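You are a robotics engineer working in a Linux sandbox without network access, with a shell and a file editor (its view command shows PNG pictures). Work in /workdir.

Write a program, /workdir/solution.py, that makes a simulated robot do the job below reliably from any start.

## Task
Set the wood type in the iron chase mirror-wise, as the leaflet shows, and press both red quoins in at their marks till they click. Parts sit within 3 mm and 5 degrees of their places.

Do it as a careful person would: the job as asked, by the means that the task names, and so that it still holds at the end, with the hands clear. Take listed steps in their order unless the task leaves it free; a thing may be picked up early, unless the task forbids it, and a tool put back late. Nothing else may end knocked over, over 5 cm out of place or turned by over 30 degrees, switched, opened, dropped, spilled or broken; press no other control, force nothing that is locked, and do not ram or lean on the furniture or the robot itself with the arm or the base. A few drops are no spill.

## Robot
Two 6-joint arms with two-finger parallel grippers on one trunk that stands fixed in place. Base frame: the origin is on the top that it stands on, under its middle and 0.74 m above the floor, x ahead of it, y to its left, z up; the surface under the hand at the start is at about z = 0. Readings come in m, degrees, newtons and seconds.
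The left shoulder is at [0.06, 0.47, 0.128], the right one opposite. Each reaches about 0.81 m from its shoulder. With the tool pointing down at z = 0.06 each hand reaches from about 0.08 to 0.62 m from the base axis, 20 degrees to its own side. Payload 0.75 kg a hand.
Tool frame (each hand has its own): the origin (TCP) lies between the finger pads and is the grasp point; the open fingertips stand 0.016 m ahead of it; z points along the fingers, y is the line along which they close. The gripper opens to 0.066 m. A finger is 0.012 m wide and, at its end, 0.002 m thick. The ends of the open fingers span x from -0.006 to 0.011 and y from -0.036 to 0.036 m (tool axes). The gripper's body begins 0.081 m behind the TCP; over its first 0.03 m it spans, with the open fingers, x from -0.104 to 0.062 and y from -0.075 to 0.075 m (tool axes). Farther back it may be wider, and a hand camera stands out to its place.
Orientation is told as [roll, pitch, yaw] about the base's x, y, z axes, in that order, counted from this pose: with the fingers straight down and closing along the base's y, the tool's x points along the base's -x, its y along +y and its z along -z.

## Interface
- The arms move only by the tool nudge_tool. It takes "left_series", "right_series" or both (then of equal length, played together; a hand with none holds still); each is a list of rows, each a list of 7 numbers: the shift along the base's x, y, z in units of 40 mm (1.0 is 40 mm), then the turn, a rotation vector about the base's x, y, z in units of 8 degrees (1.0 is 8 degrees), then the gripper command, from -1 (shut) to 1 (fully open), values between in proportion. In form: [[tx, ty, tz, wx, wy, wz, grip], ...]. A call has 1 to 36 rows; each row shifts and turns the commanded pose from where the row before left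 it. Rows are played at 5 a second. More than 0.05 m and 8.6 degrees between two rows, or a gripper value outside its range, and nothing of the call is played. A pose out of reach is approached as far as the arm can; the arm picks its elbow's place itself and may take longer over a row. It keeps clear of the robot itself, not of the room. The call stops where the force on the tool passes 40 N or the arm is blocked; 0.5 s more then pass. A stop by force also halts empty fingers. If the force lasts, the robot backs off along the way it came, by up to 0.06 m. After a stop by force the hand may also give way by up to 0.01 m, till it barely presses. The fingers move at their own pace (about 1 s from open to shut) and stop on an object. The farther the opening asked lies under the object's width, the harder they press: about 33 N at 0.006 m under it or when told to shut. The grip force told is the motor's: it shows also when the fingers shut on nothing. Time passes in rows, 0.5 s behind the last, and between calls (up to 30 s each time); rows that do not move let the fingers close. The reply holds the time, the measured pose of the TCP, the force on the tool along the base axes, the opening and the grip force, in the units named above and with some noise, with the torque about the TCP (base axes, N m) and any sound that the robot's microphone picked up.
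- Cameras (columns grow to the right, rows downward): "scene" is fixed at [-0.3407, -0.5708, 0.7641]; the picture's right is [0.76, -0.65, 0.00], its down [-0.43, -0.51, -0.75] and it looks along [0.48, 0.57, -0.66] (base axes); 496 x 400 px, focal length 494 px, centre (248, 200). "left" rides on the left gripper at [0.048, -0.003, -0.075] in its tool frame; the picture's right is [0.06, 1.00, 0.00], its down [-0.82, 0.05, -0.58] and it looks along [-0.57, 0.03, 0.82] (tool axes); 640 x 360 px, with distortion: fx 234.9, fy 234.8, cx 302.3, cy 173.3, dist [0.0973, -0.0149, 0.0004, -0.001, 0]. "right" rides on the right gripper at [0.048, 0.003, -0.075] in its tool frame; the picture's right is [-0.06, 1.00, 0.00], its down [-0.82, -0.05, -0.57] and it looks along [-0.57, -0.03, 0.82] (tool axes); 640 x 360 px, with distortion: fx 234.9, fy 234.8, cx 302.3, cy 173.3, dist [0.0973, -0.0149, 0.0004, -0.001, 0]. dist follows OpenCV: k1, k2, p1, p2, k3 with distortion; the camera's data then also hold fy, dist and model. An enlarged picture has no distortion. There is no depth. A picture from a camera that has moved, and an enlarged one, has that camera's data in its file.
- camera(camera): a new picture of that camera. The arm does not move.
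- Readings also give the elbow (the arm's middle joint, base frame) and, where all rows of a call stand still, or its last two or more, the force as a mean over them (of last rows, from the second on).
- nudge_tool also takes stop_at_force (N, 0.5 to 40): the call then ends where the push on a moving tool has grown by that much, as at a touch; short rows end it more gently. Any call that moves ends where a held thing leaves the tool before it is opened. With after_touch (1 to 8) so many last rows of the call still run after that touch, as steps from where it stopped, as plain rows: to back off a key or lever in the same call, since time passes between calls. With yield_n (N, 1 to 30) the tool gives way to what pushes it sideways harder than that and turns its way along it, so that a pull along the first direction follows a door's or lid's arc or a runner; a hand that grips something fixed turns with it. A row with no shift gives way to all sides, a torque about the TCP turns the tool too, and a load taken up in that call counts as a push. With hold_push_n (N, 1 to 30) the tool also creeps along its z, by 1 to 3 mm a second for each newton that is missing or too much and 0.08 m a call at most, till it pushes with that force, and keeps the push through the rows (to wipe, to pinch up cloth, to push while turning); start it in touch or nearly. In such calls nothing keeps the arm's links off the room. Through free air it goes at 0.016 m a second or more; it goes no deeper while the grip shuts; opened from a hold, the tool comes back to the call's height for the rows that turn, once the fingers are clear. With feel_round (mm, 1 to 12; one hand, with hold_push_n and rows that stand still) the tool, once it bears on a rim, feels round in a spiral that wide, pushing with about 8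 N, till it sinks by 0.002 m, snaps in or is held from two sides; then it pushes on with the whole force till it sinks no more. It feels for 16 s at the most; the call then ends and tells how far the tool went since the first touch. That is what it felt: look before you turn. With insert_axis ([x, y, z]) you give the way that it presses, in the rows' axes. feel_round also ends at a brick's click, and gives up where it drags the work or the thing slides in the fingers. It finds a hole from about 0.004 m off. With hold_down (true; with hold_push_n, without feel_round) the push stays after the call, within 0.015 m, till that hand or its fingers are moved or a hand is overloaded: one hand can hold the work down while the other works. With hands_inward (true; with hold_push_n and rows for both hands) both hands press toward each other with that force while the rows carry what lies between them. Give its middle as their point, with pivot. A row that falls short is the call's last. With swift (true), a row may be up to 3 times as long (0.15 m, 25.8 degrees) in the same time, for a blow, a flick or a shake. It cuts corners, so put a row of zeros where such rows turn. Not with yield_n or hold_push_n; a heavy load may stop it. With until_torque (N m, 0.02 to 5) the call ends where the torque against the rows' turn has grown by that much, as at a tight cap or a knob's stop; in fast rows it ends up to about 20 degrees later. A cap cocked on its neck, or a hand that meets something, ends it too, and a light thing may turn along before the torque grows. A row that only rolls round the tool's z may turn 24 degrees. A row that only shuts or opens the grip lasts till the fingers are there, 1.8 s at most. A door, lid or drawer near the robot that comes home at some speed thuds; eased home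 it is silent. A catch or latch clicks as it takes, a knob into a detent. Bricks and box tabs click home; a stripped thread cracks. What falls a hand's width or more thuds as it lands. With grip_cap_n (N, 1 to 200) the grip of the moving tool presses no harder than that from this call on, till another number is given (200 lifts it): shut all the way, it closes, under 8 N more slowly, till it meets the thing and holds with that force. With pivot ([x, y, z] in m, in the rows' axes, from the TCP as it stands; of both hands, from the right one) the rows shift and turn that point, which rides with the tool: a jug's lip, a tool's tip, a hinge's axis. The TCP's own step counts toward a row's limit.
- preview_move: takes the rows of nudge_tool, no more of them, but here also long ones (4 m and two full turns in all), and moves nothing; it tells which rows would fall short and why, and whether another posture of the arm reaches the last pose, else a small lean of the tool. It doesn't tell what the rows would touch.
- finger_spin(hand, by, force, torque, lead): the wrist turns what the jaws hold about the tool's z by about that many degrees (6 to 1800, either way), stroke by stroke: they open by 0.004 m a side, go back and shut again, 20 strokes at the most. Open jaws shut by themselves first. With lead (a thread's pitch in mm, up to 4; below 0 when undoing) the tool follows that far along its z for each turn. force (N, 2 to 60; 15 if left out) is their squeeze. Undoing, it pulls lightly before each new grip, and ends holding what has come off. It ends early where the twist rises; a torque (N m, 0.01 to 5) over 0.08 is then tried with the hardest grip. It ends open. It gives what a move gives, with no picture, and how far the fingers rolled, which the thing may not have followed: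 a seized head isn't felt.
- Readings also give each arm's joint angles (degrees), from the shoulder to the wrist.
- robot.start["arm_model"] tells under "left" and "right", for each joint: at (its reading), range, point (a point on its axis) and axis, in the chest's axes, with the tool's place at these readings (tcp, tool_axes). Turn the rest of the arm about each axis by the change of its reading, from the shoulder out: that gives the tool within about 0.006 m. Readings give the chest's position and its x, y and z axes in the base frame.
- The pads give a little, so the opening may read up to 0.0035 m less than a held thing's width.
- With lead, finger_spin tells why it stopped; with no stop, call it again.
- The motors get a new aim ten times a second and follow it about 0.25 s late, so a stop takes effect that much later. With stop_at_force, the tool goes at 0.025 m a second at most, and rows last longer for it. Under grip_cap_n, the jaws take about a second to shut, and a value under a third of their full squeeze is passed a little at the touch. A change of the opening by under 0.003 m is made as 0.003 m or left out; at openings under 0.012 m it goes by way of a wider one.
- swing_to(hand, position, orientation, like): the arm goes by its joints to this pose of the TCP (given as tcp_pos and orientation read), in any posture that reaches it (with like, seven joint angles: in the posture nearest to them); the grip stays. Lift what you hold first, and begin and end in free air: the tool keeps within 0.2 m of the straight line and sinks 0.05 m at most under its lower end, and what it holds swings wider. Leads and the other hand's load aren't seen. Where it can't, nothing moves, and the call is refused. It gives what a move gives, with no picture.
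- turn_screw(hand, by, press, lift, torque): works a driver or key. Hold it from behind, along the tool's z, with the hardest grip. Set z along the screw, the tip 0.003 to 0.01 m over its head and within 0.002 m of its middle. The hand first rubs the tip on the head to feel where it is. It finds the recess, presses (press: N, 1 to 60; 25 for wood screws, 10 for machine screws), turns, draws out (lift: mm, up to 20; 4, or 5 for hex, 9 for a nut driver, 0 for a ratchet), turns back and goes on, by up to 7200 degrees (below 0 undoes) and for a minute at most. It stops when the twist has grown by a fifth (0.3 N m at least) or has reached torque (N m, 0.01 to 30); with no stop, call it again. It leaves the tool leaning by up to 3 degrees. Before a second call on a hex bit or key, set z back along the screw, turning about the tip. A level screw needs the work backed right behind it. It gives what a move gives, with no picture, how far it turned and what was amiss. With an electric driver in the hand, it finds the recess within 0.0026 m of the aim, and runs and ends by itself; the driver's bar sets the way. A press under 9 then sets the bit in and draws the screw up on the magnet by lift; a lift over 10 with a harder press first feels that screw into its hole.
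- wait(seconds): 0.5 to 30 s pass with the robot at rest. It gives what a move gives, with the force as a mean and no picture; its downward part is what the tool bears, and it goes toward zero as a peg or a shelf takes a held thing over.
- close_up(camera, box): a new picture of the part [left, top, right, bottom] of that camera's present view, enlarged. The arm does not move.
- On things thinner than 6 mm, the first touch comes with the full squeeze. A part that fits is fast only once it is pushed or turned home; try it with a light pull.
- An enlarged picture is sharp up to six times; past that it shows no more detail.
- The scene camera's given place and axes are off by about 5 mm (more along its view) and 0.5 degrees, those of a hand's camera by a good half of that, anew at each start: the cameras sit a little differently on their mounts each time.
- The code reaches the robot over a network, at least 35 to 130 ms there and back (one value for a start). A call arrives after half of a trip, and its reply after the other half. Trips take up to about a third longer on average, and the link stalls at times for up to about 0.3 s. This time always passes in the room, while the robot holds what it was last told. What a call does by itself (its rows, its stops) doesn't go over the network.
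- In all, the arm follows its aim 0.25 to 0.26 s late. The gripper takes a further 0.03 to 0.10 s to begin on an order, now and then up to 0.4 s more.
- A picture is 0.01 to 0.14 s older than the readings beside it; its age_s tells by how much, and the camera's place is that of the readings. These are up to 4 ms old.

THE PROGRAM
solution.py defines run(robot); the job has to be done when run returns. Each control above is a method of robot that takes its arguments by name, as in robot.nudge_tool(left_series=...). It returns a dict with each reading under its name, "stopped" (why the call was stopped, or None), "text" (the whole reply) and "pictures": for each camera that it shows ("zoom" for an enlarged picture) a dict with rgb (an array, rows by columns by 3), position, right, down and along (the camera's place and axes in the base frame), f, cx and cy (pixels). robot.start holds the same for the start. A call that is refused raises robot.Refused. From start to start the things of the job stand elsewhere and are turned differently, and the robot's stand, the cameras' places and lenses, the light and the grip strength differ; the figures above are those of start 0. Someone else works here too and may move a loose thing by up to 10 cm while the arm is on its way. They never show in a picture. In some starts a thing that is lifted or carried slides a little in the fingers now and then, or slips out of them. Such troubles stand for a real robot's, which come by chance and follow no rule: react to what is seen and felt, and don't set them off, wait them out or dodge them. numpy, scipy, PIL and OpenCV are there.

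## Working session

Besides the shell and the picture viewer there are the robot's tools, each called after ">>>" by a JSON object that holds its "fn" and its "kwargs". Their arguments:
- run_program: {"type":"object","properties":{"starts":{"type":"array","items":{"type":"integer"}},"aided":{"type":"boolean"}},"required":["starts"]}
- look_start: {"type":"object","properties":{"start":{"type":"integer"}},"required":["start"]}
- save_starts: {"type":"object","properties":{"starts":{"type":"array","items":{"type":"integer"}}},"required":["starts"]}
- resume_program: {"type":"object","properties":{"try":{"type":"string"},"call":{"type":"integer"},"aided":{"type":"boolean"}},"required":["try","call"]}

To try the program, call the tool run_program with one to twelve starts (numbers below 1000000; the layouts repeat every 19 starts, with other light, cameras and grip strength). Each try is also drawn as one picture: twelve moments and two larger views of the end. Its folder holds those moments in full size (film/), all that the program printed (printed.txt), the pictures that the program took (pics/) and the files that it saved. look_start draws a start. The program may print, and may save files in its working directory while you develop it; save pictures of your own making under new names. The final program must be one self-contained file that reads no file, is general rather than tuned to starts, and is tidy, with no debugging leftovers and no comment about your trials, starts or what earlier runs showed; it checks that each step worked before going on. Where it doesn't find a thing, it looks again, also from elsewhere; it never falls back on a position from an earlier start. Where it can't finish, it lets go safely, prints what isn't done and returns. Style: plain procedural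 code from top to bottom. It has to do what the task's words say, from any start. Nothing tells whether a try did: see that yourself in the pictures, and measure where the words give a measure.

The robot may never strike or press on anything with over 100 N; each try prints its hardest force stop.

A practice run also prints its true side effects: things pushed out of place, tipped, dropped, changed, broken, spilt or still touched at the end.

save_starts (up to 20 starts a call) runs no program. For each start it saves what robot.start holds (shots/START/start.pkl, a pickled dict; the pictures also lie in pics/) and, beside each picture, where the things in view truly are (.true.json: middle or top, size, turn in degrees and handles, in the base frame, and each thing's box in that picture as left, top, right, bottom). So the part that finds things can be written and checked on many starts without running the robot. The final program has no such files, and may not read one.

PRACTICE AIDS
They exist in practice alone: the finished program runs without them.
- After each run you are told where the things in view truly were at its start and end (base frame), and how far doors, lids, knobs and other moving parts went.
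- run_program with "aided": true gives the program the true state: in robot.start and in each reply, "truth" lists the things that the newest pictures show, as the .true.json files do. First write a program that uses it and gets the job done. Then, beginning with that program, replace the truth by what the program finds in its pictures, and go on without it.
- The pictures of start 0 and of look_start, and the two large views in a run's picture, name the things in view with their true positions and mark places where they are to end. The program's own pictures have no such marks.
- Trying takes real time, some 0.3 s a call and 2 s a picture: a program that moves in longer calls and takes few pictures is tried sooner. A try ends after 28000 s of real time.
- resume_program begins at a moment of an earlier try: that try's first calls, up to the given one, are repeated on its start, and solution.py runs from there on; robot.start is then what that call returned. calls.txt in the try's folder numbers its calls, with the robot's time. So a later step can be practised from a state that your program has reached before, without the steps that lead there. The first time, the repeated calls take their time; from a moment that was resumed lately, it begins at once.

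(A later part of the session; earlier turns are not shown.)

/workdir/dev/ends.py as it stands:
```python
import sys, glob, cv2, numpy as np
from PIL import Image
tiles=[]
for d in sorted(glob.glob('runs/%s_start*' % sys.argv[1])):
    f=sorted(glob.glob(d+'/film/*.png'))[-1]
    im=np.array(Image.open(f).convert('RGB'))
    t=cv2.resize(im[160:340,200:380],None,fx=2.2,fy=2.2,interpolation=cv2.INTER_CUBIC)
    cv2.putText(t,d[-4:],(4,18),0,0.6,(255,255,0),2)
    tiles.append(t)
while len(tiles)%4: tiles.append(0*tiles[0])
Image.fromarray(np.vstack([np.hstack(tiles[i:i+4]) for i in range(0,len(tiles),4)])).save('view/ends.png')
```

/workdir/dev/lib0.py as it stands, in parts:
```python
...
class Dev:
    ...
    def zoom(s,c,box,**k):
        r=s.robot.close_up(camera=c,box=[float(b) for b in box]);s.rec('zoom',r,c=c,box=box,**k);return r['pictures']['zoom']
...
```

>>> {"fn": "run_program", "kwargs": {"starts": [7052,7061,7062,7063,7064,7065,7066,7067,7068,7069,7070,7071]}}

```text
start 7052: the program ran to its end; ended at 1291 s after 692 calls; force stops 0; side effects: none; picture: runs/075_start7052/film.png
truly, at the start (base frame, m): letter p block middle [0.402, 0.0, 0.012], turned -167.0 degrees; letter o block middle [0.256, -0.187, 0.012], turned 82.0 degrees; letter t block middle [0.029, -0.251, 0.012], turned 1.0 degrees; letter s block middle [0.258, 0.451, 0.012], turned -44.0 degrees; wide spacer middle [0.34, 0.256, 0.008], turned 25.0 degrees; ampersand block middle [0.467, -0.056, 0.012], turned 140.0 degrees; thin reglet middle [0.169, 0.196, 0.008], turned -144.0 degrees; letter p block middle [0.043, 0.31, 0.012], turned -30.0 degrees; letter r block middle [0.526, -0.254, 0.012], turned -118.0 degrees; letter i block middle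 [0.132, -0.018, 0.012], turned 99.0 degrees; letter n block middle [0.046, -0.161, 0.012], turned -178.0 degrees; letter t block middle [0.345, 0.19, 0.012], turned 0.0 degrees; letter s block middle [0.299, -0.292, 0.012], turned 43.0 degrees; narrow spacer middle [0.397, 0.294, 0.008], turned -141.0 degrees; thick reglet middle [0.383, -0.261, 0.008], turned 84.0 degrees; wedge quoin middle [0.438, 0.173, 0.008], turned 149.0 degrees
truly, at the end (base frame, m): letter p block middle [0.325, -0.072, 0.024], turned -90.0 degrees; letter o block middle [0.325, -0.042, 0.024], turned 90.0 degrees; letter t block middle [0.274, 0.031, 0.024], turned -90.0 degrees; letter s block middle [0.274, 0.057, 0.024], turned -90.0 degrees; wide spacer middle [0.325, 0.037, 0.02], turned -90.0 degrees; ampersand block middle [0.325, 0.068, 0.024], turned -90.0 degrees; thin reglet middle [0.3, 0.0, 0.02], turned 90.0 degrees; letter p block middle [0.274, -0.072, 0.024], turned -90.0 degrees; letter r block middle [0.274, -0.043, 0.024], turned -90.0 degrees; letter i block middle [0.274, -0.022, 0.024], turned 90.0 degrees; letter n block middle [0.274, 0.002, 0.024], turned -90.0 degrees; letter t block middle [0.325, -0.014, 0.024], turned -90.0 degrees; letter s block middle [0.325, 0.011, 0.024], turned -90.0 degrees; narrow spacer middle [0.274, 0.078, 0.02], turned -90.0 degrees; thick reglet middle [0.247, 0.0, 0.02], turned -90.0 degrees; wedge quoin middle [0.232, 0.045, 0.023], turned 90.0 degrees
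The forme is set, and both quoins have clicked home.

start 7061: the program ran to its end; ended at 1422 s after 774 calls; force stops 0; side effects: none; picture: runs/075_start7061/film.png
truly, at the start (base frame, m): letter p block middle [0.273, -0.315, 0.012], turned -15.0 degrees; letter o block middle [0.434, 0.302, 0.012], turned 131.0 degrees; letter t block middle [0.411, -0.386, 0.012], turned -51.0 degrees; letter s block middle [0.263, 0.196, 0.012], turned 146.0 degrees; wide spacer middle [0.208, 0.252, 0.008], turned 11.0 degrees; ampersand block middle [0.1, -0.104, 0.012], turned -147.0 degrees; thin reglet middle [0.4, 0.213, 0.008], turned 29.0 degrees; letter p block middle [0.192, 0.102, 0.012], turned -142.0 degrees; letter r block middle [0.351, -0.311, 0.012], turned 116.0 degrees; letter i block middle [0.253, 0.107, 0.012], turned -172.0 degrees; letter n block middle [0.194, -0.296, 0.012], turned 120.0 degrees; letter t block middle [0.344, 0.093, 0.012], turned -92.0 degrees; letter s block middle [0.119, -0.348, 0.012], turned -28.0 degrees; narrow spacer middle [0.128, 0.052, 0.008], turned 10.0 degrees; thick reglet middle [0.48, -0.33, 0.008], turned 179.0 degrees; wedge quoin middle [0.405, 0.058, 0.008], turned 64.0 degrees
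truly, at the end (base frame, m): letter p block middle [0.325, -0.172, 0.024], turned -90.0 degrees; letter o block middle [0.325, -0.142, 0.024], turned -90.0 degrees; letter t block middle [0.274, -0.069, 0.024], turned -90.0 degrees; letter s block middle [0.325, -0.088, 0.024], turned -90.0 degrees; wide spacer middle [0.325, -0.062, 0.02], turned 90.0 degrees; ampersand block middle [0.325, -0.032, 0.024], turned -90.0 degrees; thin reglet middle [0.3, -0.1, 0.02], turned 90.0 degrees; letter p block middle [0.274, -0.172, 0.024], turned -90.0 degrees; letter r block middle [0.274, -0.143, 0.024], turned -90.0 degrees; letter i block middle [0.274, -0.121, 0.024], turned -90.0 degrees; letter n block middle [0.274, -0.098, 0.024], turned -90.0 degrees; letter t block middle [0.325, -0.114, 0.024], turned -90.0 degrees; letter s block middle [0.274, -0.043, 0.024], turned -90.0 degrees; narrow spacer middle [0.274, -0.022, 0.02], turned -90.0 degrees; thick reglet middle [0.247, -0.1, 0.02], turned -90.0 degrees; wedge quoin middle [0.232, -0.145, 0.023], turned 90.0 degrees
The forme is set, and both quoins have clicked home.

start 7062: the program ran to its end; ended at 1208 s after 639 calls; force stops 0; side effects: none; picture: runs/075_start7062/film.png
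truly, at the start (base frame, m): letter p block middle [0.272, -0.323, 0.012], turned 4.0 degrees; letter o block middle [0.289, 0.399, 0.012], turned -164.0 degrees; letter t block middle [0.189, -0.184, 0.012], turned 108.0 degrees; letter s block middle [0.316, 0.327, 0.012], turned -59.0 degrees; wide spacer middle [0.37, 0.481, 0.008], turned -93.0 degrees; ampersand block middle [0.138, 0.043, 0.012], turned 108.0 degrees; thin reglet middle [0.093, 0.261, 0.008], turned -16.0 degrees; letter p block middle [0.137, 0.148, 0.012], turned 33.0 degrees; letter r block middle [0.123, -0.069, 0.012], turned -177.0 degrees; letter i block middle [0.208, 0.189, 0.012], turned -174.0 degrees; letter n block middle [0.312, -0.162, 0.012], turned -78.0 degrees; letter t block middle [0.035, 0.165, 0.012], turned 146.0 degrees; letter s block middle [0.169, -0.243, 0.012], turned 12.0 degrees; narrow spacer middle [0.43, 0.076, 0.008], turned 46.0 degrees; thick reglet middle [0.405, -0.303, 0.008], turned -159.0 degrees; wedge quoin middle [0.39, 0.178, 0.008], turned 36.0 degrees
truly, at the end (base frame, m): letter p block middle [0.325, -0.072, 0.024], turned -90.0 degrees; letter o block middle [0.325, -0.042, 0.024], turned -90.0 degrees; letter t block middle [0.325, -0.014, 0.024], turned -90.0 degrees; letter s block middle [0.274, 0.057, 0.024], turned -90.0 degrees; wide spacer middle [0.325, 0.038, 0.02], turned 90.0 degrees; ampersand block middle [0.325, 0.068, 0.024], turned -90.0 degrees; thin reglet middle [0.3, 0.0, 0.02], turned 90.0 degrees; letter p block middle [0.274, -0.072, 0.024], turned -90.0 degrees; letter r block middle [0.274, -0.043, 0.024], turned -90.0 degrees; letter i block middle [0.274, -0.021, 0.024], turned 90.0 degrees; letter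 n block middle [0.274, 0.002, 0.024], turned -90.0 degrees; letter t block middle [0.274, 0.031, 0.024], turned -90.0 degrees; letter s block middle [0.325, 0.012, 0.024], turned -90.0 degrees; narrow spacer middle [0.274, 0.078, 0.02], turned -90.0 degrees; thick reglet middle [0.247, 0.0, 0.02], turned -90.0 degrees; wedge quoin middle [0.232, 0.045, 0.023], turned 90.0 degrees
The forme is set, and both quoins have clicked home.

start 7063: the program ran to its end; ended at 1404 s after 716 calls; force stops 0; side effects: none; picture: runs/075_start7063/film.png
truly, at the start (base frame, m): letter p block middle [0.143, 0.045, 0.012], turned -65.0 degrees; letter o block middle [0.042, 0.316, 0.012], turned 98.0 degrees; letter t block middle [0.257, -0.184, 0.012], turned -66.0 degrees; letter s block middle [0.386, 0.161, 0.012], turned 174.0 degrees; wide spacer middle [0.4, 0.399, 0.008], turned -10.0 degrees; ampersand block middle [0.136, -0.127, 0.012], turned 66.0 degrees; thin reglet middle [0.183, 0.335, 0.008], turned -131.0 degrees; letter p block middle [0.538, 0.256, 0.012], turned 152.0 degrees; letter r block middle [0.213, -0.274, 0.012], turned -143.0 degrees; letter i block middle [0.447, 0.21, 0.012], turned 61.0 degrees; letter n block middle [0.469, 0.033, 0.012], turned -4.0 degrees; letter t block middle [0.067, 0.091, 0.012], turned 146.0 degrees; letter s block middle [0.477, -0.378, 0.012], turned 81.0 degrees; narrow spacer middle [0.214, 0.212, 0.008], turned 32.0 degrees; thick reglet middle [0.384, -0.202, 0.008], turned -140.0 degrees; wedge quoin middle [0.388, 0.038, 0.008], turned -64.0 degrees
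truly, at the end (base frame, m): letter p block middle [0.325, -0.072, 0.024], turned -90.0 degrees; letter o block middle [0.325, -0.042, 0.024], turned -90.0 degrees; letter t block middle [0.325, -0.014, 0.024], turned -90.0 degrees; letter s block middle [0.325, 0.012, 0.024], turned -90.0 degrees; wide spacer middle [0.325, 0.038, 0.02], turned 90.0 degrees; ampersand block middle [0.325, 0.068, 0.024], turned -90.0 degrees; thin reglet middle [0.3, 0.0, 0.02], turned -90.0 degrees; letter p block middle [0.274, -0.072, 0.024], turned -90.0 degrees; letter r block middle [0.274, -0.043, 0.024], turned -90.0 degrees; letter i block middle [0.274, -0.021, 0.024], turned -90.0 degrees; letter n block middle [0.274, 0.002, 0.024], turned 90.0 degrees; letter t block middle [0.274, 0.031, 0.024], turned -90.0 degrees; letter s block middle [0.274, 0.057, 0.024], turned -90.0 degrees; narrow spacer middle [0.274, 0.078, 0.02], turned 90.0 degrees; thick reglet middle [0.247, 0.0, 0.02], turned -90.0 degrees; wedge quoin middle [0.232, -0.045, 0.023], turned 90.0 degrees
The forme is set, and both quoins have clicked home.

start 7064: the program ran to its end; ended at 1361 s after 763 calls; force stops 0; side effects: none; picture: runs/075_start7064/film.png
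truly, at the start (base frame, m): letter p block middle [0.071, -0.18, 0.012], turned 129.0 degrees; letter o block middle [0.352, 0.273, 0.012], turned 78.0 degrees; letter t block middle [0.381, -0.367, 0.012], turned 39.0 degrees; letter s block middle [0.057, 0.093, 0.012], turned -63.0 degrees; wide spacer middle [0.003, -0.107, 0.008], turned -127.0 degrees; ampersand block middle [0.293, -0.364, 0.012], turned 18.0 degrees; thin reglet middle [0.221, 0.157, 0.008], turned -1.0 degrees; letter p block middle [0.23, 0.279, 0.012], turned -24.0 degrees; letter r block middle [0.136, -0.355, 0.012], turned -78.0 degrees; letter i block middle [0.167, 0.091, 0.012], turned -21.0 degrees; letter n block middle [0.417, -0.506, 0.012], turned -56.0 degrees; letter t block middle [0.125, 0.249, 0.012], turned -114.0 degrees; letter s block middle [0.362, -0.304, 0.012], turned -78.0 degrees; narrow spacer middle [0.199, 0.21, 0.008], turned -57.0 degrees; thick reglet middle [0.37, -0.433, 0.008], turned 3.0 degrees; wedge quoin middle [0.404, -0.067, 0.008], turned -47.0 degrees
truly, at the end (base frame, m): letter p block middle [0.275, -0.222, 0.024], turned -90.0 degrees; letter o block middle [0.275, -0.192, 0.024], turned 90.0 degrees; letter t block middle [0.275, -0.164, 0.024], turned -90.0 degrees; letter s block middle [0.224, -0.093, 0.024], turned -90.0 degrees; wide spacer middle [0.275, -0.112, 0.02], turned 90.0 degrees; ampersand block middle [0.275, -0.082, 0.024], turned -90.0 degrees; thin reglet middle [0.25, -0.15, 0.02], turned 90.0 degrees; letter p block middle [0.224, -0.222, 0.024], turned -90.0 degrees; letter r block middle [0.224, -0.193, 0.024], turned -90.0 degrees; letter i block middle [0.224, -0.171, 0.024], turned 90.0 degrees; letter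 n block middle [0.224, -0.148, 0.024], turned -90.0 degrees; letter t block middle [0.224, -0.119, 0.024], turned -90.0 degrees; letter s block middle [0.275, -0.138, 0.024], turned -90.0 degrees; narrow spacer middle [0.224, -0.072, 0.02], turned -90.0 degrees; thick reglet middle [0.197, -0.15, 0.02], turned 90.0 degrees; wedge quoin middle [0.182, -0.195, 0.023], turned 90.0 degrees
The forme is set, and both quoins have clicked home.

start 7065: the program ran to its end; ended at 1391 s after 742 calls; force stops 0; side effects: none; picture: runs/075_start7065/film.png
truly, at the start (base frame, m): letter p block middle [0.13, -0.197, 0.012], turned 88.0 degrees; letter o block middle [0.122, 0.1, 0.012], turned -49.0 degrees; letter t block middle [0.115, -0.305, 0.012], turned -69.0 degrees; letter s block middle [0.098, 0.327, 0.012], turned 110.0 degrees; wide spacer middle [0.447, 0.375, 0.008], turned 76.0 degrees; ampersand block middle [0.117, 0.196, 0.012], turned 128.0 degrees; thin reglet middle [0.292, 0.524, 0.008], turned 142.0 degrees; letter p block middle [0.455, 0.303, 0.012], turned 20.0 degrees; letter r block middle [0.409, -0.06, 0.012], turned -22.0 degrees; letter i block middle [0.318, -0.045, 0.012], turned -8.0 degrees; letter n block middle [0.117, -0.091, 0.012], turned 133.0 degrees; letter t block middle [0.334, 0.377, 0.012], turned 86.0 degrees; letter s block middle [0.216, -0.092, 0.012], turned -120.0 degrees; narrow spacer middle [0.298, 0.292, 0.008], turned -112.0 degrees; thick reglet middle [0.314, -0.167, 0.008], turned 70.0 degrees; wedge quoin middle [0.422, 0.229, 0.008], turned -176.0 degrees
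truly, at the end (base frame, m): letter p block middle [0.325, 0.028, 0.024], turned -90.0 degrees; letter o block middle [0.325, 0.058, 0.024], turned 90.0 degrees; letter t block middle [0.274, 0.131, 0.024], turned -90.0 degrees; letter s block middle [0.274, 0.157, 0.024], turned -90.0 degrees; wide spacer middle [0.325, 0.138, 0.02], turned 90.0 degrees; ampersand block middle [0.325, 0.168, 0.024], turned -90.0 degrees; thin reglet middle [0.3, 0.1, 0.02], turned 90.0 degrees; letter p block middle [0.274, 0.028, 0.024], turned -90.0 degrees; letter r block middle [0.274, 0.057, 0.024], turned -90.0 degrees; letter i block middle [0.274, 0.079, 0.024], turned -90.0 degrees; letter n block middle [0.274, 0.102, 0.024], turned -90.0 degrees; letter t block middle [0.325, 0.086, 0.024], turned -90.0 degrees; letter s block middle [0.325, 0.111, 0.024], turned -90.0 degrees; narrow spacer middle [0.274, 0.178, 0.02], turned 90.0 degrees; thick reglet middle [0.247, 0.1, 0.02], turned 90.0 degrees; wedge quoin middle [0.232, 0.055, 0.023], turned 90.0 degrees
The forme is set, and both quoins have clicked home.

start 7066: the program ran to its end; ended at 1178 s after 633 calls; force stops 0; side effects: none; picture: runs/075_start7066/film.png
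truly, at the start (base frame, m): letter p block middle [0.362, -0.17, 0.012], turned 151.0 degrees; letter o block middle [0.29, 0.303, 0.012], turned -13.0 degrees; letter t block middle [0.069, 0.125, 0.012], turned 49.0 degrees; letter s block middle [0.414, 0.401, 0.012], turned 37.0 degrees; wide spacer middle [0.311, 0.219, 0.008], turned 139.0 degrees; ampersand block middle [0.429, -0.205, 0.012], turned 170.0 degrees; thin reglet middle [0.172, 0.23, 0.008], turned 7.0 degrees; letter p block middle [0.193, 0.448, 0.012], turned -27.0 degrees; letter r block middle [0.274, -0.209, 0.012], turned 33.0 degrees; letter i block middle [0.122, 0.017, 0.012], turned -172.0 degrees; letter n block middle [0.292, -0.135, 0.012], turned -123.0 degrees; letter t block middle [0.186, 0.348, 0.012], turned -167.0 degrees; letter s block middle [0.08, -0.05, 0.012], turned -120.0 degrees; narrow spacer middle [0.043, 0.243, 0.008], turned -97.0 degrees; thick reglet middle [0.435, -0.033, 0.008], turned -93.0 degrees; wedge quoin middle [0.388, 0.072, 0.011], turned -105.0 degrees
truly, at the end (base frame, m): letter p block middle [0.275, -0.022, 0.024], turned -90.0 degrees; letter o block middle [0.275, 0.008, 0.024], turned -90.0 degrees; letter t block middle [0.275, 0.036, 0.024], turned -90.0 degrees; letter s block middle [0.224, 0.107, 0.024], turned -90.0 degrees; wide spacer middle [0.275, 0.088, 0.02], turned 90.0 degrees; ampersand block middle [0.275, 0.118, 0.024], turned -90.0 degrees; thin reglet middle [0.25, 0.05, 0.02], turned -90.0 degrees; letter p block middle [0.224, -0.022, 0.024], turned -90.0 degrees; letter r block middle [0.224, 0.007, 0.024], turned -90.0 degrees; letter i block middle [0.224, 0.029, 0.024], turned 90.0 degrees; letter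 n block middle [0.224, 0.052, 0.024], turned -90.0 degrees; letter t block middle [0.224, 0.081, 0.024], turned -90.0 degrees; letter s block middle [0.275, 0.062, 0.024], turned -90.0 degrees; narrow spacer middle [0.224, 0.128, 0.02], turned -90.0 degrees; thick reglet middle [0.197, 0.05, 0.02], turned -90.0 degrees; wedge quoin middle [0.182, 0.095, 0.023], turned 90.0 degrees
The forme is set, and both quoins have clicked home.

start 7067: the program ran to its end; ended at 1531 s after 785 calls; force stops 0; side effects: none; picture: runs/075_start7067/film.png
truly, at the start (base frame, m): letter p block middle [0.46, -0.183, 0.012], turned 90.0 degrees; letter o block middle [0.209, 0.149, 0.012], turned 21.0 degrees; letter t block middle [0.18, -0.2, 0.012], turned -58.0 degrees; letter s block middle [0.344, 0.21, 0.012], turned 120.0 degrees; wide spacer middle [0.335, 0.352, 0.008], turned 84.0 degrees; ampersand block middle [0.249, -0.208, 0.012], turned -13.0 degrees; thin reglet middle [0.103, 0.03, 0.008], turned 70.0 degrees; letter p block middle [0.061, 0.338, 0.012], turned -102.0 degrees; letter r block middle [0.21, -0.311, 0.012], turned -113.0 degrees; letter i block middle [0.407, 0.013, 0.012], turned 24.0 degrees; letter n block middle [0.423, -0.333, 0.012], turned -103.0 degrees; letter t block middle [0.266, 0.298, 0.012], turned 133.0 degrees; letter s block middle [0.08, -0.093, 0.012], turned -104.0 degrees; narrow spacer middle [0.22, 0.207, 0.008], turned 62.0 degrees; thick reglet middle [0.38, -0.207, 0.008], turned 79.0 degrees; wedge quoin middle [0.435, 0.138, 0.008], turned -106.0 degrees
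truly, at the end (base frame, m): letter p block middle [0.325, -0.072, 0.024], turned -90.0 degrees; letter o block middle [0.325, -0.042, 0.024], turned 90.0 degrees; letter t block middle [0.325, -0.014, 0.024], turned -90.0 degrees; letter s block middle [0.325, 0.012, 0.024], turned -90.0 degrees; wide spacer middle [0.325, 0.038, 0.02], turned 90.0 degrees; ampersand block middle [0.325, 0.068, 0.024], turned -90.0 degrees; thin reglet middle [0.3, 0.0, 0.02], turned 90.0 degrees; letter p block middle [0.274, -0.072, 0.024], turned -90.0 degrees; letter r block middle [0.274, -0.043, 0.024], turned -90.0 degrees; letter i block middle [0.274, -0.021, 0.024], turned -90.0 degrees; letter n block middle [0.274, 0.002, 0.024], turned -90.0 degrees; letter t block middle [0.274, 0.031, 0.024], turned -90.0 degrees; letter s block middle [0.274, 0.057, 0.024], turned -90.0 degrees; narrow spacer middle [0.274, 0.078, 0.02], turned 90.0 degrees; thick reglet middle [0.247, 0.0, 0.02], turned -90.0 degrees; wedge quoin middle [0.232, -0.045, 0.023], turned 90.0 degrees
The forme is set, and both quoins have clicked home.

start 7068: the program ran to its end; ended at 1361 s after 682 calls; force stops 0; side effects: none; picture: runs/075_start7068/film.png
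truly, at the start (base frame, m): letter p block middle [0.109, -0.023, 0.012], turned 157.0 degrees; letter o block middle [0.318, 0.181, 0.012], turned 28.0 degrees; letter t block middle [0.366, -0.162, 0.012], turned 69.0 degrees; letter s block middle [0.446, 0.377, 0.012], turned -167.0 degrees; wide spacer middle [0.424, 0.047, 0.008], turned -162.0 degrees; ampersand block middle [0.289, -0.214, 0.012], turned 163.0 degrees; thin reglet middle [0.266, 0.317, 0.008], turned 141.0 degrees; letter p block middle [0.014, 0.31, 0.012], turned 65.0 degrees; letter r block middle [0.504, -0.312, 0.012], turned 177.0 degrees; letter i block middle [0.159, 0.295, 0.012], turned -111.0 degrees; letter n block middle [0.158, -0.152, 0.012], turned -13.0 degrees; letter t block middle [0.097, 0.174, 0.012], turned 144.0 degrees; letter s block middle [0.326, -0.283, 0.012], turned 133.0 degrees; narrow spacer middle [0.147, 0.074, 0.008], turned 179.0 degrees; thick reglet middle [0.056, -0.241, 0.008], turned -98.0 degrees; wedge quoin middle [0.386, 0.152, 0.008], turned -175.0 degrees
truly, at the end (base frame, m): letter p block middle [0.325, -0.072, 0.024], turned -90.0 degrees; letter o block middle [0.325, -0.043, 0.024], turned 90.0 degrees; letter t block middle [0.325, -0.014, 0.024], turned -90.0 degrees; letter s block middle [0.274, 0.057, 0.024], turned -90.0 degrees; wide spacer middle [0.325, 0.037, 0.02], turned -90.0 degrees; ampersand block middle [0.325, 0.068, 0.024], turned -90.0 degrees; thin reglet middle [0.3, 0.0, 0.02], turned 90.0 degrees; letter p block middle [0.274, -0.072, 0.024], turned -90.0 degrees; letter r block middle [0.274, -0.043, 0.024], turned -90.0 degrees; letter i block middle [0.274, -0.021, 0.024], turned -90.0 degrees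; letter n block middle [0.274, 0.002, 0.024], turned -90.0 degrees; letter t block middle [0.274, 0.031, 0.024], turned -90.0 degrees; letter s block middle [0.325, 0.011, 0.024], turned -90.0 degrees; narrow spacer middle [0.274, 0.078, 0.02], turned 90.0 degrees; thick reglet middle [0.247, 0.0, 0.02], turned -90.0 degrees; wedge quoin middle [0.232, 0.045, 0.023], turned 90.0 degrees
The forme is set, and both quoins have clicked home.

start 7069: the program ran to its end; ended at 1296 s after 668 calls; force stops 0; side effects: none; picture: runs/075_start7069/film.png
truly, at the start (base frame, m): letter p block middle [0.139, -0.233, 0.012], turned -25.0 degrees; letter o block middle [0.191, 0.216, 0.012], turned 89.0 degrees; letter t block middle [0.452, -0.183, 0.012], turned 75.0 degrees; letter s block middle [0.035, 0.294, 0.012], turned -61.0 degrees; wide spacer middle [0.335, 0.281, 0.008], turned 119.0 degrees; ampersand block middle [0.174, -0.119, 0.012], turned 169.0 degrees; thin reglet middle [0.403, 0.249, 0.008], turned 90.0 degrees; letter p block middle [0.305, 0.199, 0.012], turned -90.0 degrees; letter r block middle [0.148, 0.0, 0.012], turned 123.0 degrees; letter i block middle [0.273, 0.293, 0.012], turned -33.0 degrees; letter n block middle [0.454, -0.032, 0.012], turned 158.0 degrees; letter t block middle [0.048, 0.106, 0.012], turned 30.0 degrees; letter s block middle [0.21, -0.272, 0.012], turned 113.0 degrees; narrow spacer middle [0.082, 0.216, 0.008], turned -137.0 degrees; thick reglet middle [0.416, -0.308, 0.008], turned 169.0 degrees; wedge quoin middle [0.43, 0.098, 0.008], turned -100.0 degrees
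truly, at the end (base frame, m): letter p block middle [0.325, -0.072, 0.024], turned -90.0 degrees; letter o block middle [0.325, -0.042, 0.024], turned 90.0 degrees; letter t block middle [0.325, -0.014, 0.024], turned -90.0 degrees; letter s block middle [0.274, 0.057, 0.024], turned -90.0 degrees; wide spacer middle [0.325, 0.037, 0.02], turned 90.0 degrees; ampersand block middle [0.325, 0.068, 0.024], turned -90.0 degrees; thin reglet middle [0.3, 0.0, 0.02], turned 90.0 degrees; letter p block middle [0.274, -0.072, 0.024], turned -90.0 degrees; letter r block middle [0.274, -0.043, 0.024], turned -90.0 degrees; letter i block middle [0.274, -0.021, 0.024], turned -90.0 degrees; letter n block middle [0.274, 0.002, 0.024], turned -90.0 degrees; letter t block middle [0.274, 0.031, 0.024], turned -90.0 degrees; letter s block middle [0.325, 0.011, 0.024], turned -90.0 degrees; narrow spacer middle [0.274, 0.078, 0.02], turned 90.0 degrees; thick reglet middle [0.247, 0.0, 0.02], turned -90.0 degrees; wedge quoin middle [0.232, 0.045, 0.023], turned 90.0 degrees
The forme is set, and both quoins have clicked home.

start 7070: the program ran to its end; ended at 1255 s after 672 calls; force stops 0; side effects: none; picture: runs/075_start7070/film.png
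truly, at the start (base frame, m): letter p block middle [0.448, -0.219, 0.012], turned 69.0 degrees; letter o block middle [0.323, 0.286, 0.012], turned 79.0 degrees; letter t block middle [0.093, -0.188, 0.012], turned -149.0 degrees; letter s block middle [0.175, 0.159, 0.012], turned -116.0 degrees; wide spacer middle [0.449, 0.076, 0.008], turned 168.0 degrees; ampersand block middle [0.479, -0.011, 0.012], turned -33.0 degrees; thin reglet middle [0.365, 0.193, 0.008], turned 39.0 degrees; letter p block middle [0.135, 0.297, 0.012], turned -143.0 degrees; letter r block middle [0.16, -0.331, 0.012], turned 9.0 degrees; letter i block middle [0.239, 0.253, 0.012], turned 145.0 degrees; letter n block middle [0.123, -0.01, 0.012], turned -165.0 degrees; letter t block middle [0.478, 0.175, 0.012], turned -30.0 degrees; letter s block middle [0.317, -0.298, 0.012], turned 150.0 degrees; narrow spacer middle [0.128, 0.097, 0.008], turned 71.0 degrees; thick reglet middle [0.378, -0.316, 0.008], turned -98.0 degrees; wedge quoin middle [0.413, -0.042, 0.008], turned 129.0 degrees
truly, at the end (base frame, m): letter p block middle [0.325, -0.072, 0.024], turned -90.0 degrees; letter o block middle [0.325, -0.042, 0.024], turned 90.0 degrees; letter t block middle [0.274, 0.031, 0.024], turned -90.0 degrees; letter s block middle [0.325, 0.011, 0.024], turned -90.0 degrees; wide spacer middle [0.325, 0.038, 0.02], turned -90.0 degrees; ampersand block middle [0.325, 0.068, 0.024], turned -90.0 degrees; thin reglet middle [0.3, 0.0, 0.02], turned -90.0 degrees; letter p block middle [0.274, -0.072, 0.024], turned -90.0 degrees; letter r block middle [0.274, -0.043, 0.024], turned -90.0 degrees; letter i block middle [0.274, -0.021, 0.024], turned 90.0 degrees; letter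 n block middle [0.274, 0.002, 0.024], turned -90.0 degrees; letter t block middle [0.325, -0.014, 0.024], turned -90.0 degrees; letter s block middle [0.274, 0.057, 0.024], turned -90.0 degrees; narrow spacer middle [0.274, 0.078, 0.02], turned 90.0 degrees; thick reglet middle [0.247, 0.0, 0.02], turned 90.0 degrees; wedge quoin middle [0.232, 0.045, 0.023], turned 90.0 degrees
The forme is set, and both quoins have clicked home.

start 7071: the program ran to its end; ended at 1348 s after 717 calls; force stops 0; side effects: none; picture: runs/075_start7071/film.png
truly, at the start (base frame, m): letter p block middle [0.402, 0.0, 0.012], turned -167.0 degrees; letter o block middle [0.256, -0.187, 0.012], turned 82.0 degrees; letter t block middle [0.029, -0.251, 0.012], turned 1.0 degrees; letter s block middle [0.258, 0.451, 0.012], turned -44.0 degrees; wide spacer middle [0.34, 0.256, 0.008], turned 25.0 degrees; ampersand block middle [0.467, -0.056, 0.012], turned 140.0 degrees; thin reglet middle [0.169, 0.196, 0.008], turned -144.0 degrees; letter p block middle [0.043, 0.31, 0.012], turned -30.0 degrees; letter r block middle [0.526, -0.254, 0.012], turned -118.0 degrees; letter i block middle [0.132, -0.018, 0.012], turned 99.0 degrees; letter n block middle [0.046, -0.161, 0.012], turned -178.0 degrees; letter t block middle [0.345, 0.19, 0.012], turned 0.0 degrees; letter s block middle [0.299, -0.292, 0.012], turned 43.0 degrees; narrow spacer middle [0.397, 0.294, 0.008], turned -141.0 degrees; thick reglet middle [0.383, -0.261, 0.008], turned 84.0 degrees; wedge quoin middle [0.438, 0.173, 0.008], turned 149.0 degrees
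truly, at the end (base frame, m): letter p block middle [0.325, -0.072, 0.024], turned -90.0 degrees; letter o block middle [0.325, -0.042, 0.024], turned 90.0 degrees; letter t block middle [0.274, 0.031, 0.024], turned -90.0 degrees; letter s block middle [0.274, 0.057, 0.024], turned -90.0 degrees; wide spacer middle [0.325, 0.037, 0.02], turned 90.0 degrees; ampersand block middle [0.325, 0.068, 0.024], turned -90.0 degrees; thin reglet middle [0.3, 0.0, 0.02], turned -90.0 degrees; letter p block middle [0.274, -0.072, 0.024], turned -90.0 degrees; letter r block middle [0.274, -0.043, 0.024], turned -90.0 degrees; letter i block middle [0.274, -0.021, 0.024], turned 90.0 degrees; letter n block middle [0.274, 0.002, 0.024], turned -90.0 degrees; letter t block middle [0.325, -0.014, 0.024], turned -90.0 degrees; letter s block middle [0.325, 0.011, 0.024], turned -90.0 degrees; narrow spacer middle [0.274, 0.078, 0.02], turned -90.0 degrees; thick reglet middle [0.247, 0.0, 0.02], turned -90.0 degrees; wedge quoin middle [0.232, 0.045, 0.023], turned 90.0 degrees
The forme is set, and both quoins have clicked home.
```

```bash
cd /workdir && cmp solution.py final_v6.py && python3 dev/ends.py 075; grep -nE "nick|symmetr|twin|half|alike" src/*.py | head -60; ls runs/075_start7063/pics | wc -l; ls runs/075_start7063/pics/*zoom.png | tail -4
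```

```text
src/c_see.py:68:        half = size / 2 * np.clip((np.ptp(pixels, axis=0) / size).max(), 1 / 4, 1)
src/c_see.py:69:        middle = np.clip((pixels.min(0) + pixels.max(0)) / 2, half, size - half)
src/c_see.py:70:        box = [float(v) for v in (*middle - half, *middle + half)]
src/d_chase.py:4:DEPTH, BREADTH, WALL = 61.2, 86.45, 10.0        # half its inside, and the height of its walls
src/d_chase.py:160:    """Wide views that together show the arm's half of the table."""
src/e_parts.py:36:def new_kind(name, colour, size, solids, marks, half_turns, bevel=BEVEL):
src/e_parts.py:37:    """A kind of part; it looks the same after a half turn about each of the given axes."""
src/e_parts.py:38:    half = np.array(size) / 2
src/e_parts.py:39:    middle = shift(z=half[2])
src/e_parts.py:40:    outline = rect(-half[0], half[0], -half[1], half[1])
src/e_parts.py:44:                     turns=[np.eye(4)] + [middle @ turn(axis * np.pi) @ inv(middle) for axis in half_turns])
src/e_parts.py:274:        from_above(view, (middle[0] - half, middle[0] + half, middle[1] - half, middle[1] + half),
src/e_parts.py:275:                   apply(found.pose, found.kind.corners)[:, 2].max(), half / 12) for half in (6, 60)))
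src/e_parts.py:312:        alike = [first] + [patch for patch in waiting[1:] if patch.colour == first.colour
src/e_parts.py:314:        points = np.concatenate([patch.points for patch in alike])
src/e_parts.py:317:        part = recognise(job, [patch.view for patch in alike], points, [fallen] if level else kinds, level, fallen)
src/e_parts.py:321:            for patch in alike[:2]:
src/e_parts.py:337:    half = np.ptp(apply(rest, kind.corners), axis=0)[:2] / 2
src/e_parts.py:338:    feet = np.stack(np.meshgrid(*[np.linspace(-h, h, int(h / 3) + 2) for h in half], 0), -1).reshape(-1, 3)
src/e_parts.py:341:    for k in np.argsort(-half):
src/e_parts.py:342:        slopes = np.linspace(-1, 1, 15) * min(0.7, 21 / half[k])
src/f_plan.py:156:    half = abs(up) @ kind.size / 2
src/f_plan.py:157:    height, leans = max(2 * half - depth, half, 7.5), (0, 15, -15, -27, 38, -36, 47)
src/f_plan.py:162:            square = shift(*up * (height - half)) @ kind.middle
src/f_plan.py:170:    return max((pose @ half for half in kind.turns), key=lambda T: round(T[2, 2], 3))
src/f_plan.py:203:            endings += [(cost + distrust(failed, arm, grip), arm, grip, half) for half in kind.turns[:2]]
src/f_plan.py:220:        for cost, arm, grip, half in endings if pose[2, 2] > 0.98 else ():
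src/f_plan.py:222:                hand, opening = pose @ half @ grip, open_for(kind, grip)
src/f_plan.py:225:                    best = Record(cost=cost, arm=arm, grip=grip, opening=opening, half=half, rest=None)
src/f_plan.py:246:            return Record(cost=cost, arm=arm, grip=grip, opening=span(kind, grip) + spare, half=np.eye(4), rest=None)
src/f_plan.py:256:                                  half=np.eye(4), rest=put)
src/f_plan.py:282:    helds = [half @ giver.load.grip for half in kind.turns if (half @ giver.load.grip)[1, 2] > 0.5]
src/g_hand.py:14:    return min((pose @ half for half in kind.turns), key=lambda T: apart(T, expected)[1])
src/i_run.py:138:    part.pose = part.pose @ step.half
452
runs/075_start7063/pics/747_zoom.png
runs/075_start7063/pics/750_zoom.png
runs/075_start7063/pics/769_zoom.png
runs/075_start7063/pics/771_zoom.png
```

View /workdir/view/ends.png

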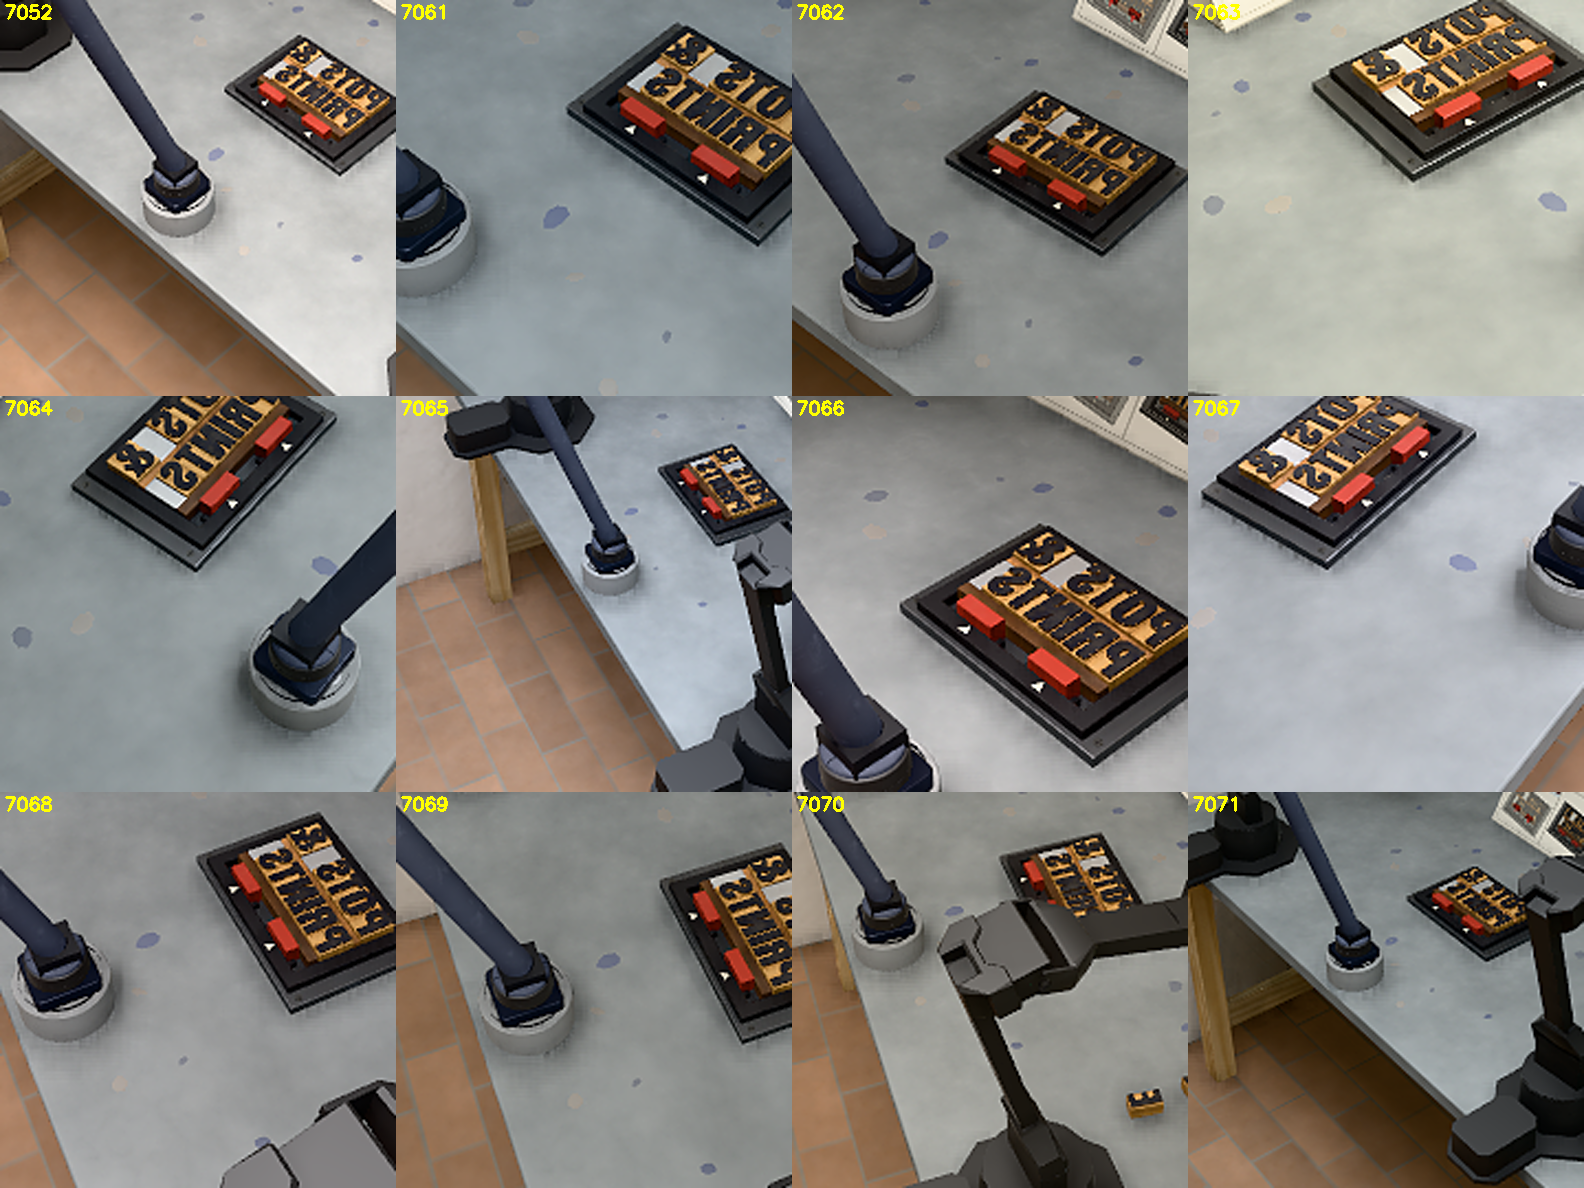

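```bash
cd /workdir && cut -c1-150 src/a_head.py
```

```text
"""Sets the wood type in the chase and locks it with the two quoins.

Lengths are in mm, angles in radians, poses are 4 x 4 matrices in the base frame.
The hand's frame lies between the fingertips: x toward its camera, y along the jaws, z up the fingers.
A part's frame lies in the middle of its foot: y along the side that is gripped, z up.
The chase's frame lies in the middle of its floor: x toward the far wall, y to the left.
"""
import re
from contextlib import suppress
from types import SimpleNamespace as Record

import cv2
import numpy as np
from scipy.spatial.transform import Rotation

DEG = np.pi / 180
X, Y, Z = np.eye(3)


class Trouble(Exception):
    """A step did not work."""


# ---------------------------------------------------------------- poses

def shift(x=0.0, y=0.0, z=0.0):
    T = np.eye(4)
    T[:3, 3] = x, y, z
    return T


def turn(vector):
    T = np.eye(4)
    T[:3, :3] = cv2.Rodrigues(np.asarray(vector, float))[0]
    return T


def twist(step):
    return shift(*step[:3]) @ turn(step[3:])


def untwist(T):
    return np.r_[T[:3, 3], Rotation.from_matrix(T[:3, :3]).as_rotvec()]


def inv(T):
    return np.linalg.inv(T)


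def apply(T, points):
    return np.asarray(points) @ T[:3, :3].T + T[:3, 3]


def heading(T):
    """The turn of a pose about the vertical."""
    return np.arctan2(-T[0, 1], T[1, 1])


def tilt_of(T):
    return np.arccos(np.clip(T[2, 2], -1, 1))


def nearest_axis(direction):
    return max((X, Y, Z, -X, -Y, -Z), key=lambda axis: axis @ direction)


def apart(A, B):
    """The distance and the angle between two poses."""
    step = untwist(inv(A) @ B)
    return np.linalg.norm(step[:3]), np.linalg.norm(step[3:])


def sigmas(x, y, z, roll, pitch, yaw):
    """How far a pose may be off, given in mm and degrees, as columns of twists."""
    return np.diag([x, y, z, roll * DEG, pitch * DEG, yaw * DEG])


def carried(T, spread):
    """The twists of one frame as those of another, in which it has the pose T."""
    spin = T[:3, :3] @ spread[3:]
    return np.r_[T[:3, :3] @ spread[:3] + np.cross(T[:3, 3], spin.T).T, spin]
```

```bash
cd /workdir && sed -n 1,135p src/e_parts.py | cut -c1-140; python3 - <<'E'
import glob,cv2,numpy as np
t=[]
for s in (7063,7062,7070):
    f=sorted(glob.glob('/workdir/runs/075_start%d/pics/*zoom.png'%s))[-1]
    im=cv2.resize(cv2.imread(f),(900,506),interpolation=cv2.INTER_CUBIC);cv2.putText(im,str(s),(6,24),0,0.8,(0,255,255),2);t.append(im)
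f=sorted(glob.glob('/workdir/runs/075_start7070/film/*.png'))[-1]
t.append(cv2.resize(cv2.imread(f),(900,506)))
cv2.imwrite('/workdir/view/a.png',np.vstack([np.hstack(t[:2]),np.hstack(t[2:])]))
E
```

```text
# ---------------------------------------------------------------- the parts

# Each letter's block width, then the loops of its raised face as seen from above, in tenths of a mm.
LETTERS = {
    '&': (35.7, '94 181 48 199 18 201 -12 199 -42 192 -60 184 -80 169 -98 139 -101 119 -100 99 -94 80 -78 55 '
                '-33 19 -62 -31 -87 -4 -118 19 -164 -29 -143 -46 -125 -63 -102 -100 -159 -197 -47 -198 -33 -177 '
                '-13 -189 15 -199 40 -202 70 -201 99 -194 134 -173 158 -136 165 -87 162 -57 150 -24 136 -3 117 14 '
                '91 31 122 89 128 118 121 152 110 169',
          '53 -34 62 -61 64 -96 61 -121 55 -134 38 -143 23 -144 5 -134 -2 -123',
          '10 145 22 138 23 127 16 103 0 75 -12 91 -16 106 -16 121 -12 136 0 145'),
    'E': (22.4, '98 200 98 -200 -98 -200 -98 -123 2 -123 2 -31 -88 -31 -88 46 2 46 2 122 -93 122 -93 200'),
    'I': (13.8, '55 200 55 -200 -55 -200 -55 200'),
    'K': (33.5, '153 200 153 -200 37 -200 37 -13 -28 -200 -153 -200 -74 18 -140 200 -20 200 37 43 37 200'),
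    'N': (32.4, '-148 201 -30 201 -30 10 23 201 148 201 148 -201 30 -201 30 -3 -28 -201 -148 -201'),
    'O': (30.9, '0 201 -42 199 -71 191 -99 178 -114 166 -127 150 -138 122 -141 87 -141 -87 -138 -122 -127 -150 '
                '-114 -166 -99 -178 -71 -191 -42 -199 0 -201 42 -199 71 -191 99 -178 114 -166 127 -150 138 -122 '
                '141 -87 141 87 138 122 127 150 114 166 99 178 71 191 42 199',
          '0 128 14 125 22 117 26 105 26 -105 22 -117 14 -125 0 -128 -14 -125 -22 -117 -26 -105 -26 105 -22 117 '
          '-14 125'),
    'P': (27.9, '125 201 125 -201 23 -201 23 -42 -35 -42 -60 -37 -83 -28 -102 -12 -116 14 -124 48 -126 83 -121 123 '
                '-113 147 -101 169 -82 185 -59 195 -20 201',
          '23 127 23 31 -3 33 -16 40 -20 49 -23 74 -21 104 -15 118 -8 124'),
    'R': (29.5, '134 201 134 -201 23 -201 23 -18 -1 -20 -11 -23 -18 -37 -18 -201 -125 -201 -125 -38 -121 -23 '
                '-110 -5 -91 9 -110 24 -120 35 -128 53 -133 93 -130 123 -125 148 -117 166 -108 178 -91 190 -63 199 '
                '-38 201',
          '23 126 23 53 -9 54 -17 59 -24 73 -25 98 -21 118 -12 126'),
    'S': (26.3, '20 201 -15 200 -40 197 -76 181 -88 171 -101 150 -110 126 -114 84 -17 84 -17 113 -8 125 1 128 11 127 '
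                '20 123 25 114 23 99 13 83 -68 16 -93 -9 -109 -34 -116 -58 -118 -83 -114 -118 -102 -156 -75 -185 '
                '-52 -195 -33 -200 17 -200 52 -194 75 -184 100 -160 112 -133 116 -113 117 -50 23 -50 22 -106 18 -120 '
                '10 -126 -5 -128 -14 -125 -23 -108 -22 -88 -13 -59 8 -37 85 26 108 58 116 87 116 117 104 155 95 167 '
                '77 184 45 197'),
    'T': (24.8, '-110 201 110 201 110 124 50 124 50 -201 -50 -201 -50 124 -110 124')}
BEVEL, TYPE_LENGTH, SHOULDER, TYPE_HEIGHT = 0.6, 42.0, 20.0, 23.0


def new_kind(name, colour, size, solids, marks, half_turns, bevel=BEVEL):
    """A kind of part; it looks the same after a half turn about each of the given axes."""
    half = np.array(size) / 2
    middle = shift(z=half[2])
    outline = rect(-half[0], half[0], -half[1], half[1])
    return new_model(solids, marks, bevel, colour == 'grey', name=name, colour=colour, size=np.array(size),
                     long=size[0] > 60, middle=middle, box=prism(outline, 0, size[2])[0],
                     corners=np.array([(x, y, z) for x, y in outline for z in (0, size[2])]),
                     turns=[np.eye(4)] + [middle @ turn(axis * np.pi) @ inv(middle) for axis in half_turns])


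def plain_kind(name, colour, width, length, height):
    solid, edges = prism(rect(-width / 2, width / 2, -length / 2, length / 2), 0, height)
    return new_kind(name, colour, (width, length, height), [solid], marks_on(np.concatenate(edges), 1), (Z, X, Y),
                    0.28 if colour == 'grey' else BEVEL)


def letter_kind(letter):
    width, *loops = LETTERS[letter]
    loops = [np.array(loop.split(), float).reshape(-1, 2) / 10 for loop in loops]
    face = np.concatenate([prism(loop, 0, TYPE_HEIGHT + BEVEL)[1][0] for loop in loops])
    face[:, 2] = Z
    hull = cv2.approxPolyDP(cv2.convexHull(loops[0].astype(np.float32)), 0.3, True)[:, 0]
    body = plain_kind(letter, 'wood', width, TYPE_LENGTH, SHOULDER)
    return new_kind('letter ' + letter, 'wood', (width, TYPE_LENGTH, TYPE_HEIGHT),
                    body.solids + [prism(hull, SHOULDER, TYPE_HEIGHT)[0]], np.r_[body.marks, marks_on(face, 1)],
                    [Z] * (letter in 'IO'))


def quoin_kind():
    profile = [(-6.4, 0), (6.4, 0), (8, 6), (8, 21), (7, 22), (-7, 22), (-8, 21), (-8, 6)]
    solid, edges = prism(profile, -22, 22, turn(X * np.pi / 2))
    return new_kind('quoin', 'red', (16, 44, 22), [solid], marks_on(np.concatenate(edges), 1), [Z], 0)


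TYPE = {letter: letter_kind(letter) for letter in LETTERS}
WIDE, NARROW = (plain_kind(name + ' spacer', 'grey', width, TYPE_LENGTH, 16)
                for name, width in (('wide', 25.5), ('narrow', 16.3)))
THIN, THICK = (plain_kind(name + ' reglet', 'wood', 171.8, width, 16)
               for name, width in (('thin', 8.4), ('thick', 12.6)))
QUOIN = quoin_kind()
KINDS = [*TYPE.values(), WIDE, NARROW, THIN, THICK, QUOIN]

# The rows of the forme from left to right, as the leaflet shows them from above.
FIRST_ROW = [TYPE['&'], WIDE, *(TYPE[letter] for letter in 'STOP')]
SECOND_ROW = [NARROW, *(TYPE[letter] for letter in 'STNIRP')]


def middle_of(kind, pose):
    return (pose @ kind.middle)[:3, 3]


def grounded(kind, pose, level=0):
    """The pose moved up or down till the part touches this level."""
    return shift(z=level - apply(pose, kind.corners)[:, 2].min()) @ pose


def ways_to_lie(kind, tumbled):
    """The part standing on the origin: upright, and on those other faces that come into question."""
    turns = [0 * Y] + [Y * np.pi / 2] * (tumbled or kind is QUOIN)
    if tumbled:
        turns += [X * np.pi / 2] + [Y * np.pi] * (len(kind.turns) < 4)
        turns += [-Y * np.pi / 2, -X * np.pi / 2] * (len(kind.turns) < 2)
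    return [grounded(kind, turn(vector) @ inv(kind.middle)) for vector in turns]


def looseness(kind, pose, level, height, tilt, yaw):
    """How far a part's pose may be off, told in the base's axes about the part's middle."""
    return carried(inv(pose) @ shift(*middle_of(kind, pose)), sigmas(level, level, height, tilt, tilt, yaw))


def fit_part(view, kind, guess, spread, others=(), reach=3.0):
    """Fits a part, seeking its edges up to reach (mm) from where they are guessed."""
    scale = view.focal[0] / np.linalg.norm(middle_of(kind, guess) - view.camera[:3, 3])
    found = fit(view, kind, guess, spread, np.geomspace(max(4, reach * scale), max(2, 0.6 * scale), 4).round(), others)
    found.kind = kind
    return found


# ---------------------------------------------------------------- what else stands on the table

def column(radius, low, high, T):
    angles = np.arange(8) * np.pi / 4
    return prism(np.c_[np.cos(angles), np.sin(angles)] * radius * 1.05, low, high, T)[0]


def leaflet_model():
    sheet = turn(Y * 30 * DEG) @ turn(-Y * np.pi / 2) @ turn(-Z * np.pi / 2)
    edges = np.concatenate([prism(outline, -1, 0, sheet)[1][0] for outline in (
        rect(-210, 210, 0, 297), [(-196, 26), (-83, 13), (-74, 87), (-185, 99)],
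        [(-61, 38), (54, 26), (61, 100), (-53, 112)], rect(73, 196, 22, 106))])
    tent = prism([(0, 0), (297, 0), (148, 257)], -222, 222, turn(X * np.pi / 2))[0]
    return new_model([], marks_on(edges, 4), tent=tent)


LEAFLET = leaflet_model()
TRUNK = [column(43, 0, 50, np.eye(4)), column(24, 0, 500, shift(z=24) @ turn(-Y * 14 * DEG))] + [
    column(radius, 0, height, shift(60, y)) for y in (470, -470) for radius, height in ((96, 22), (62, 170))]
```

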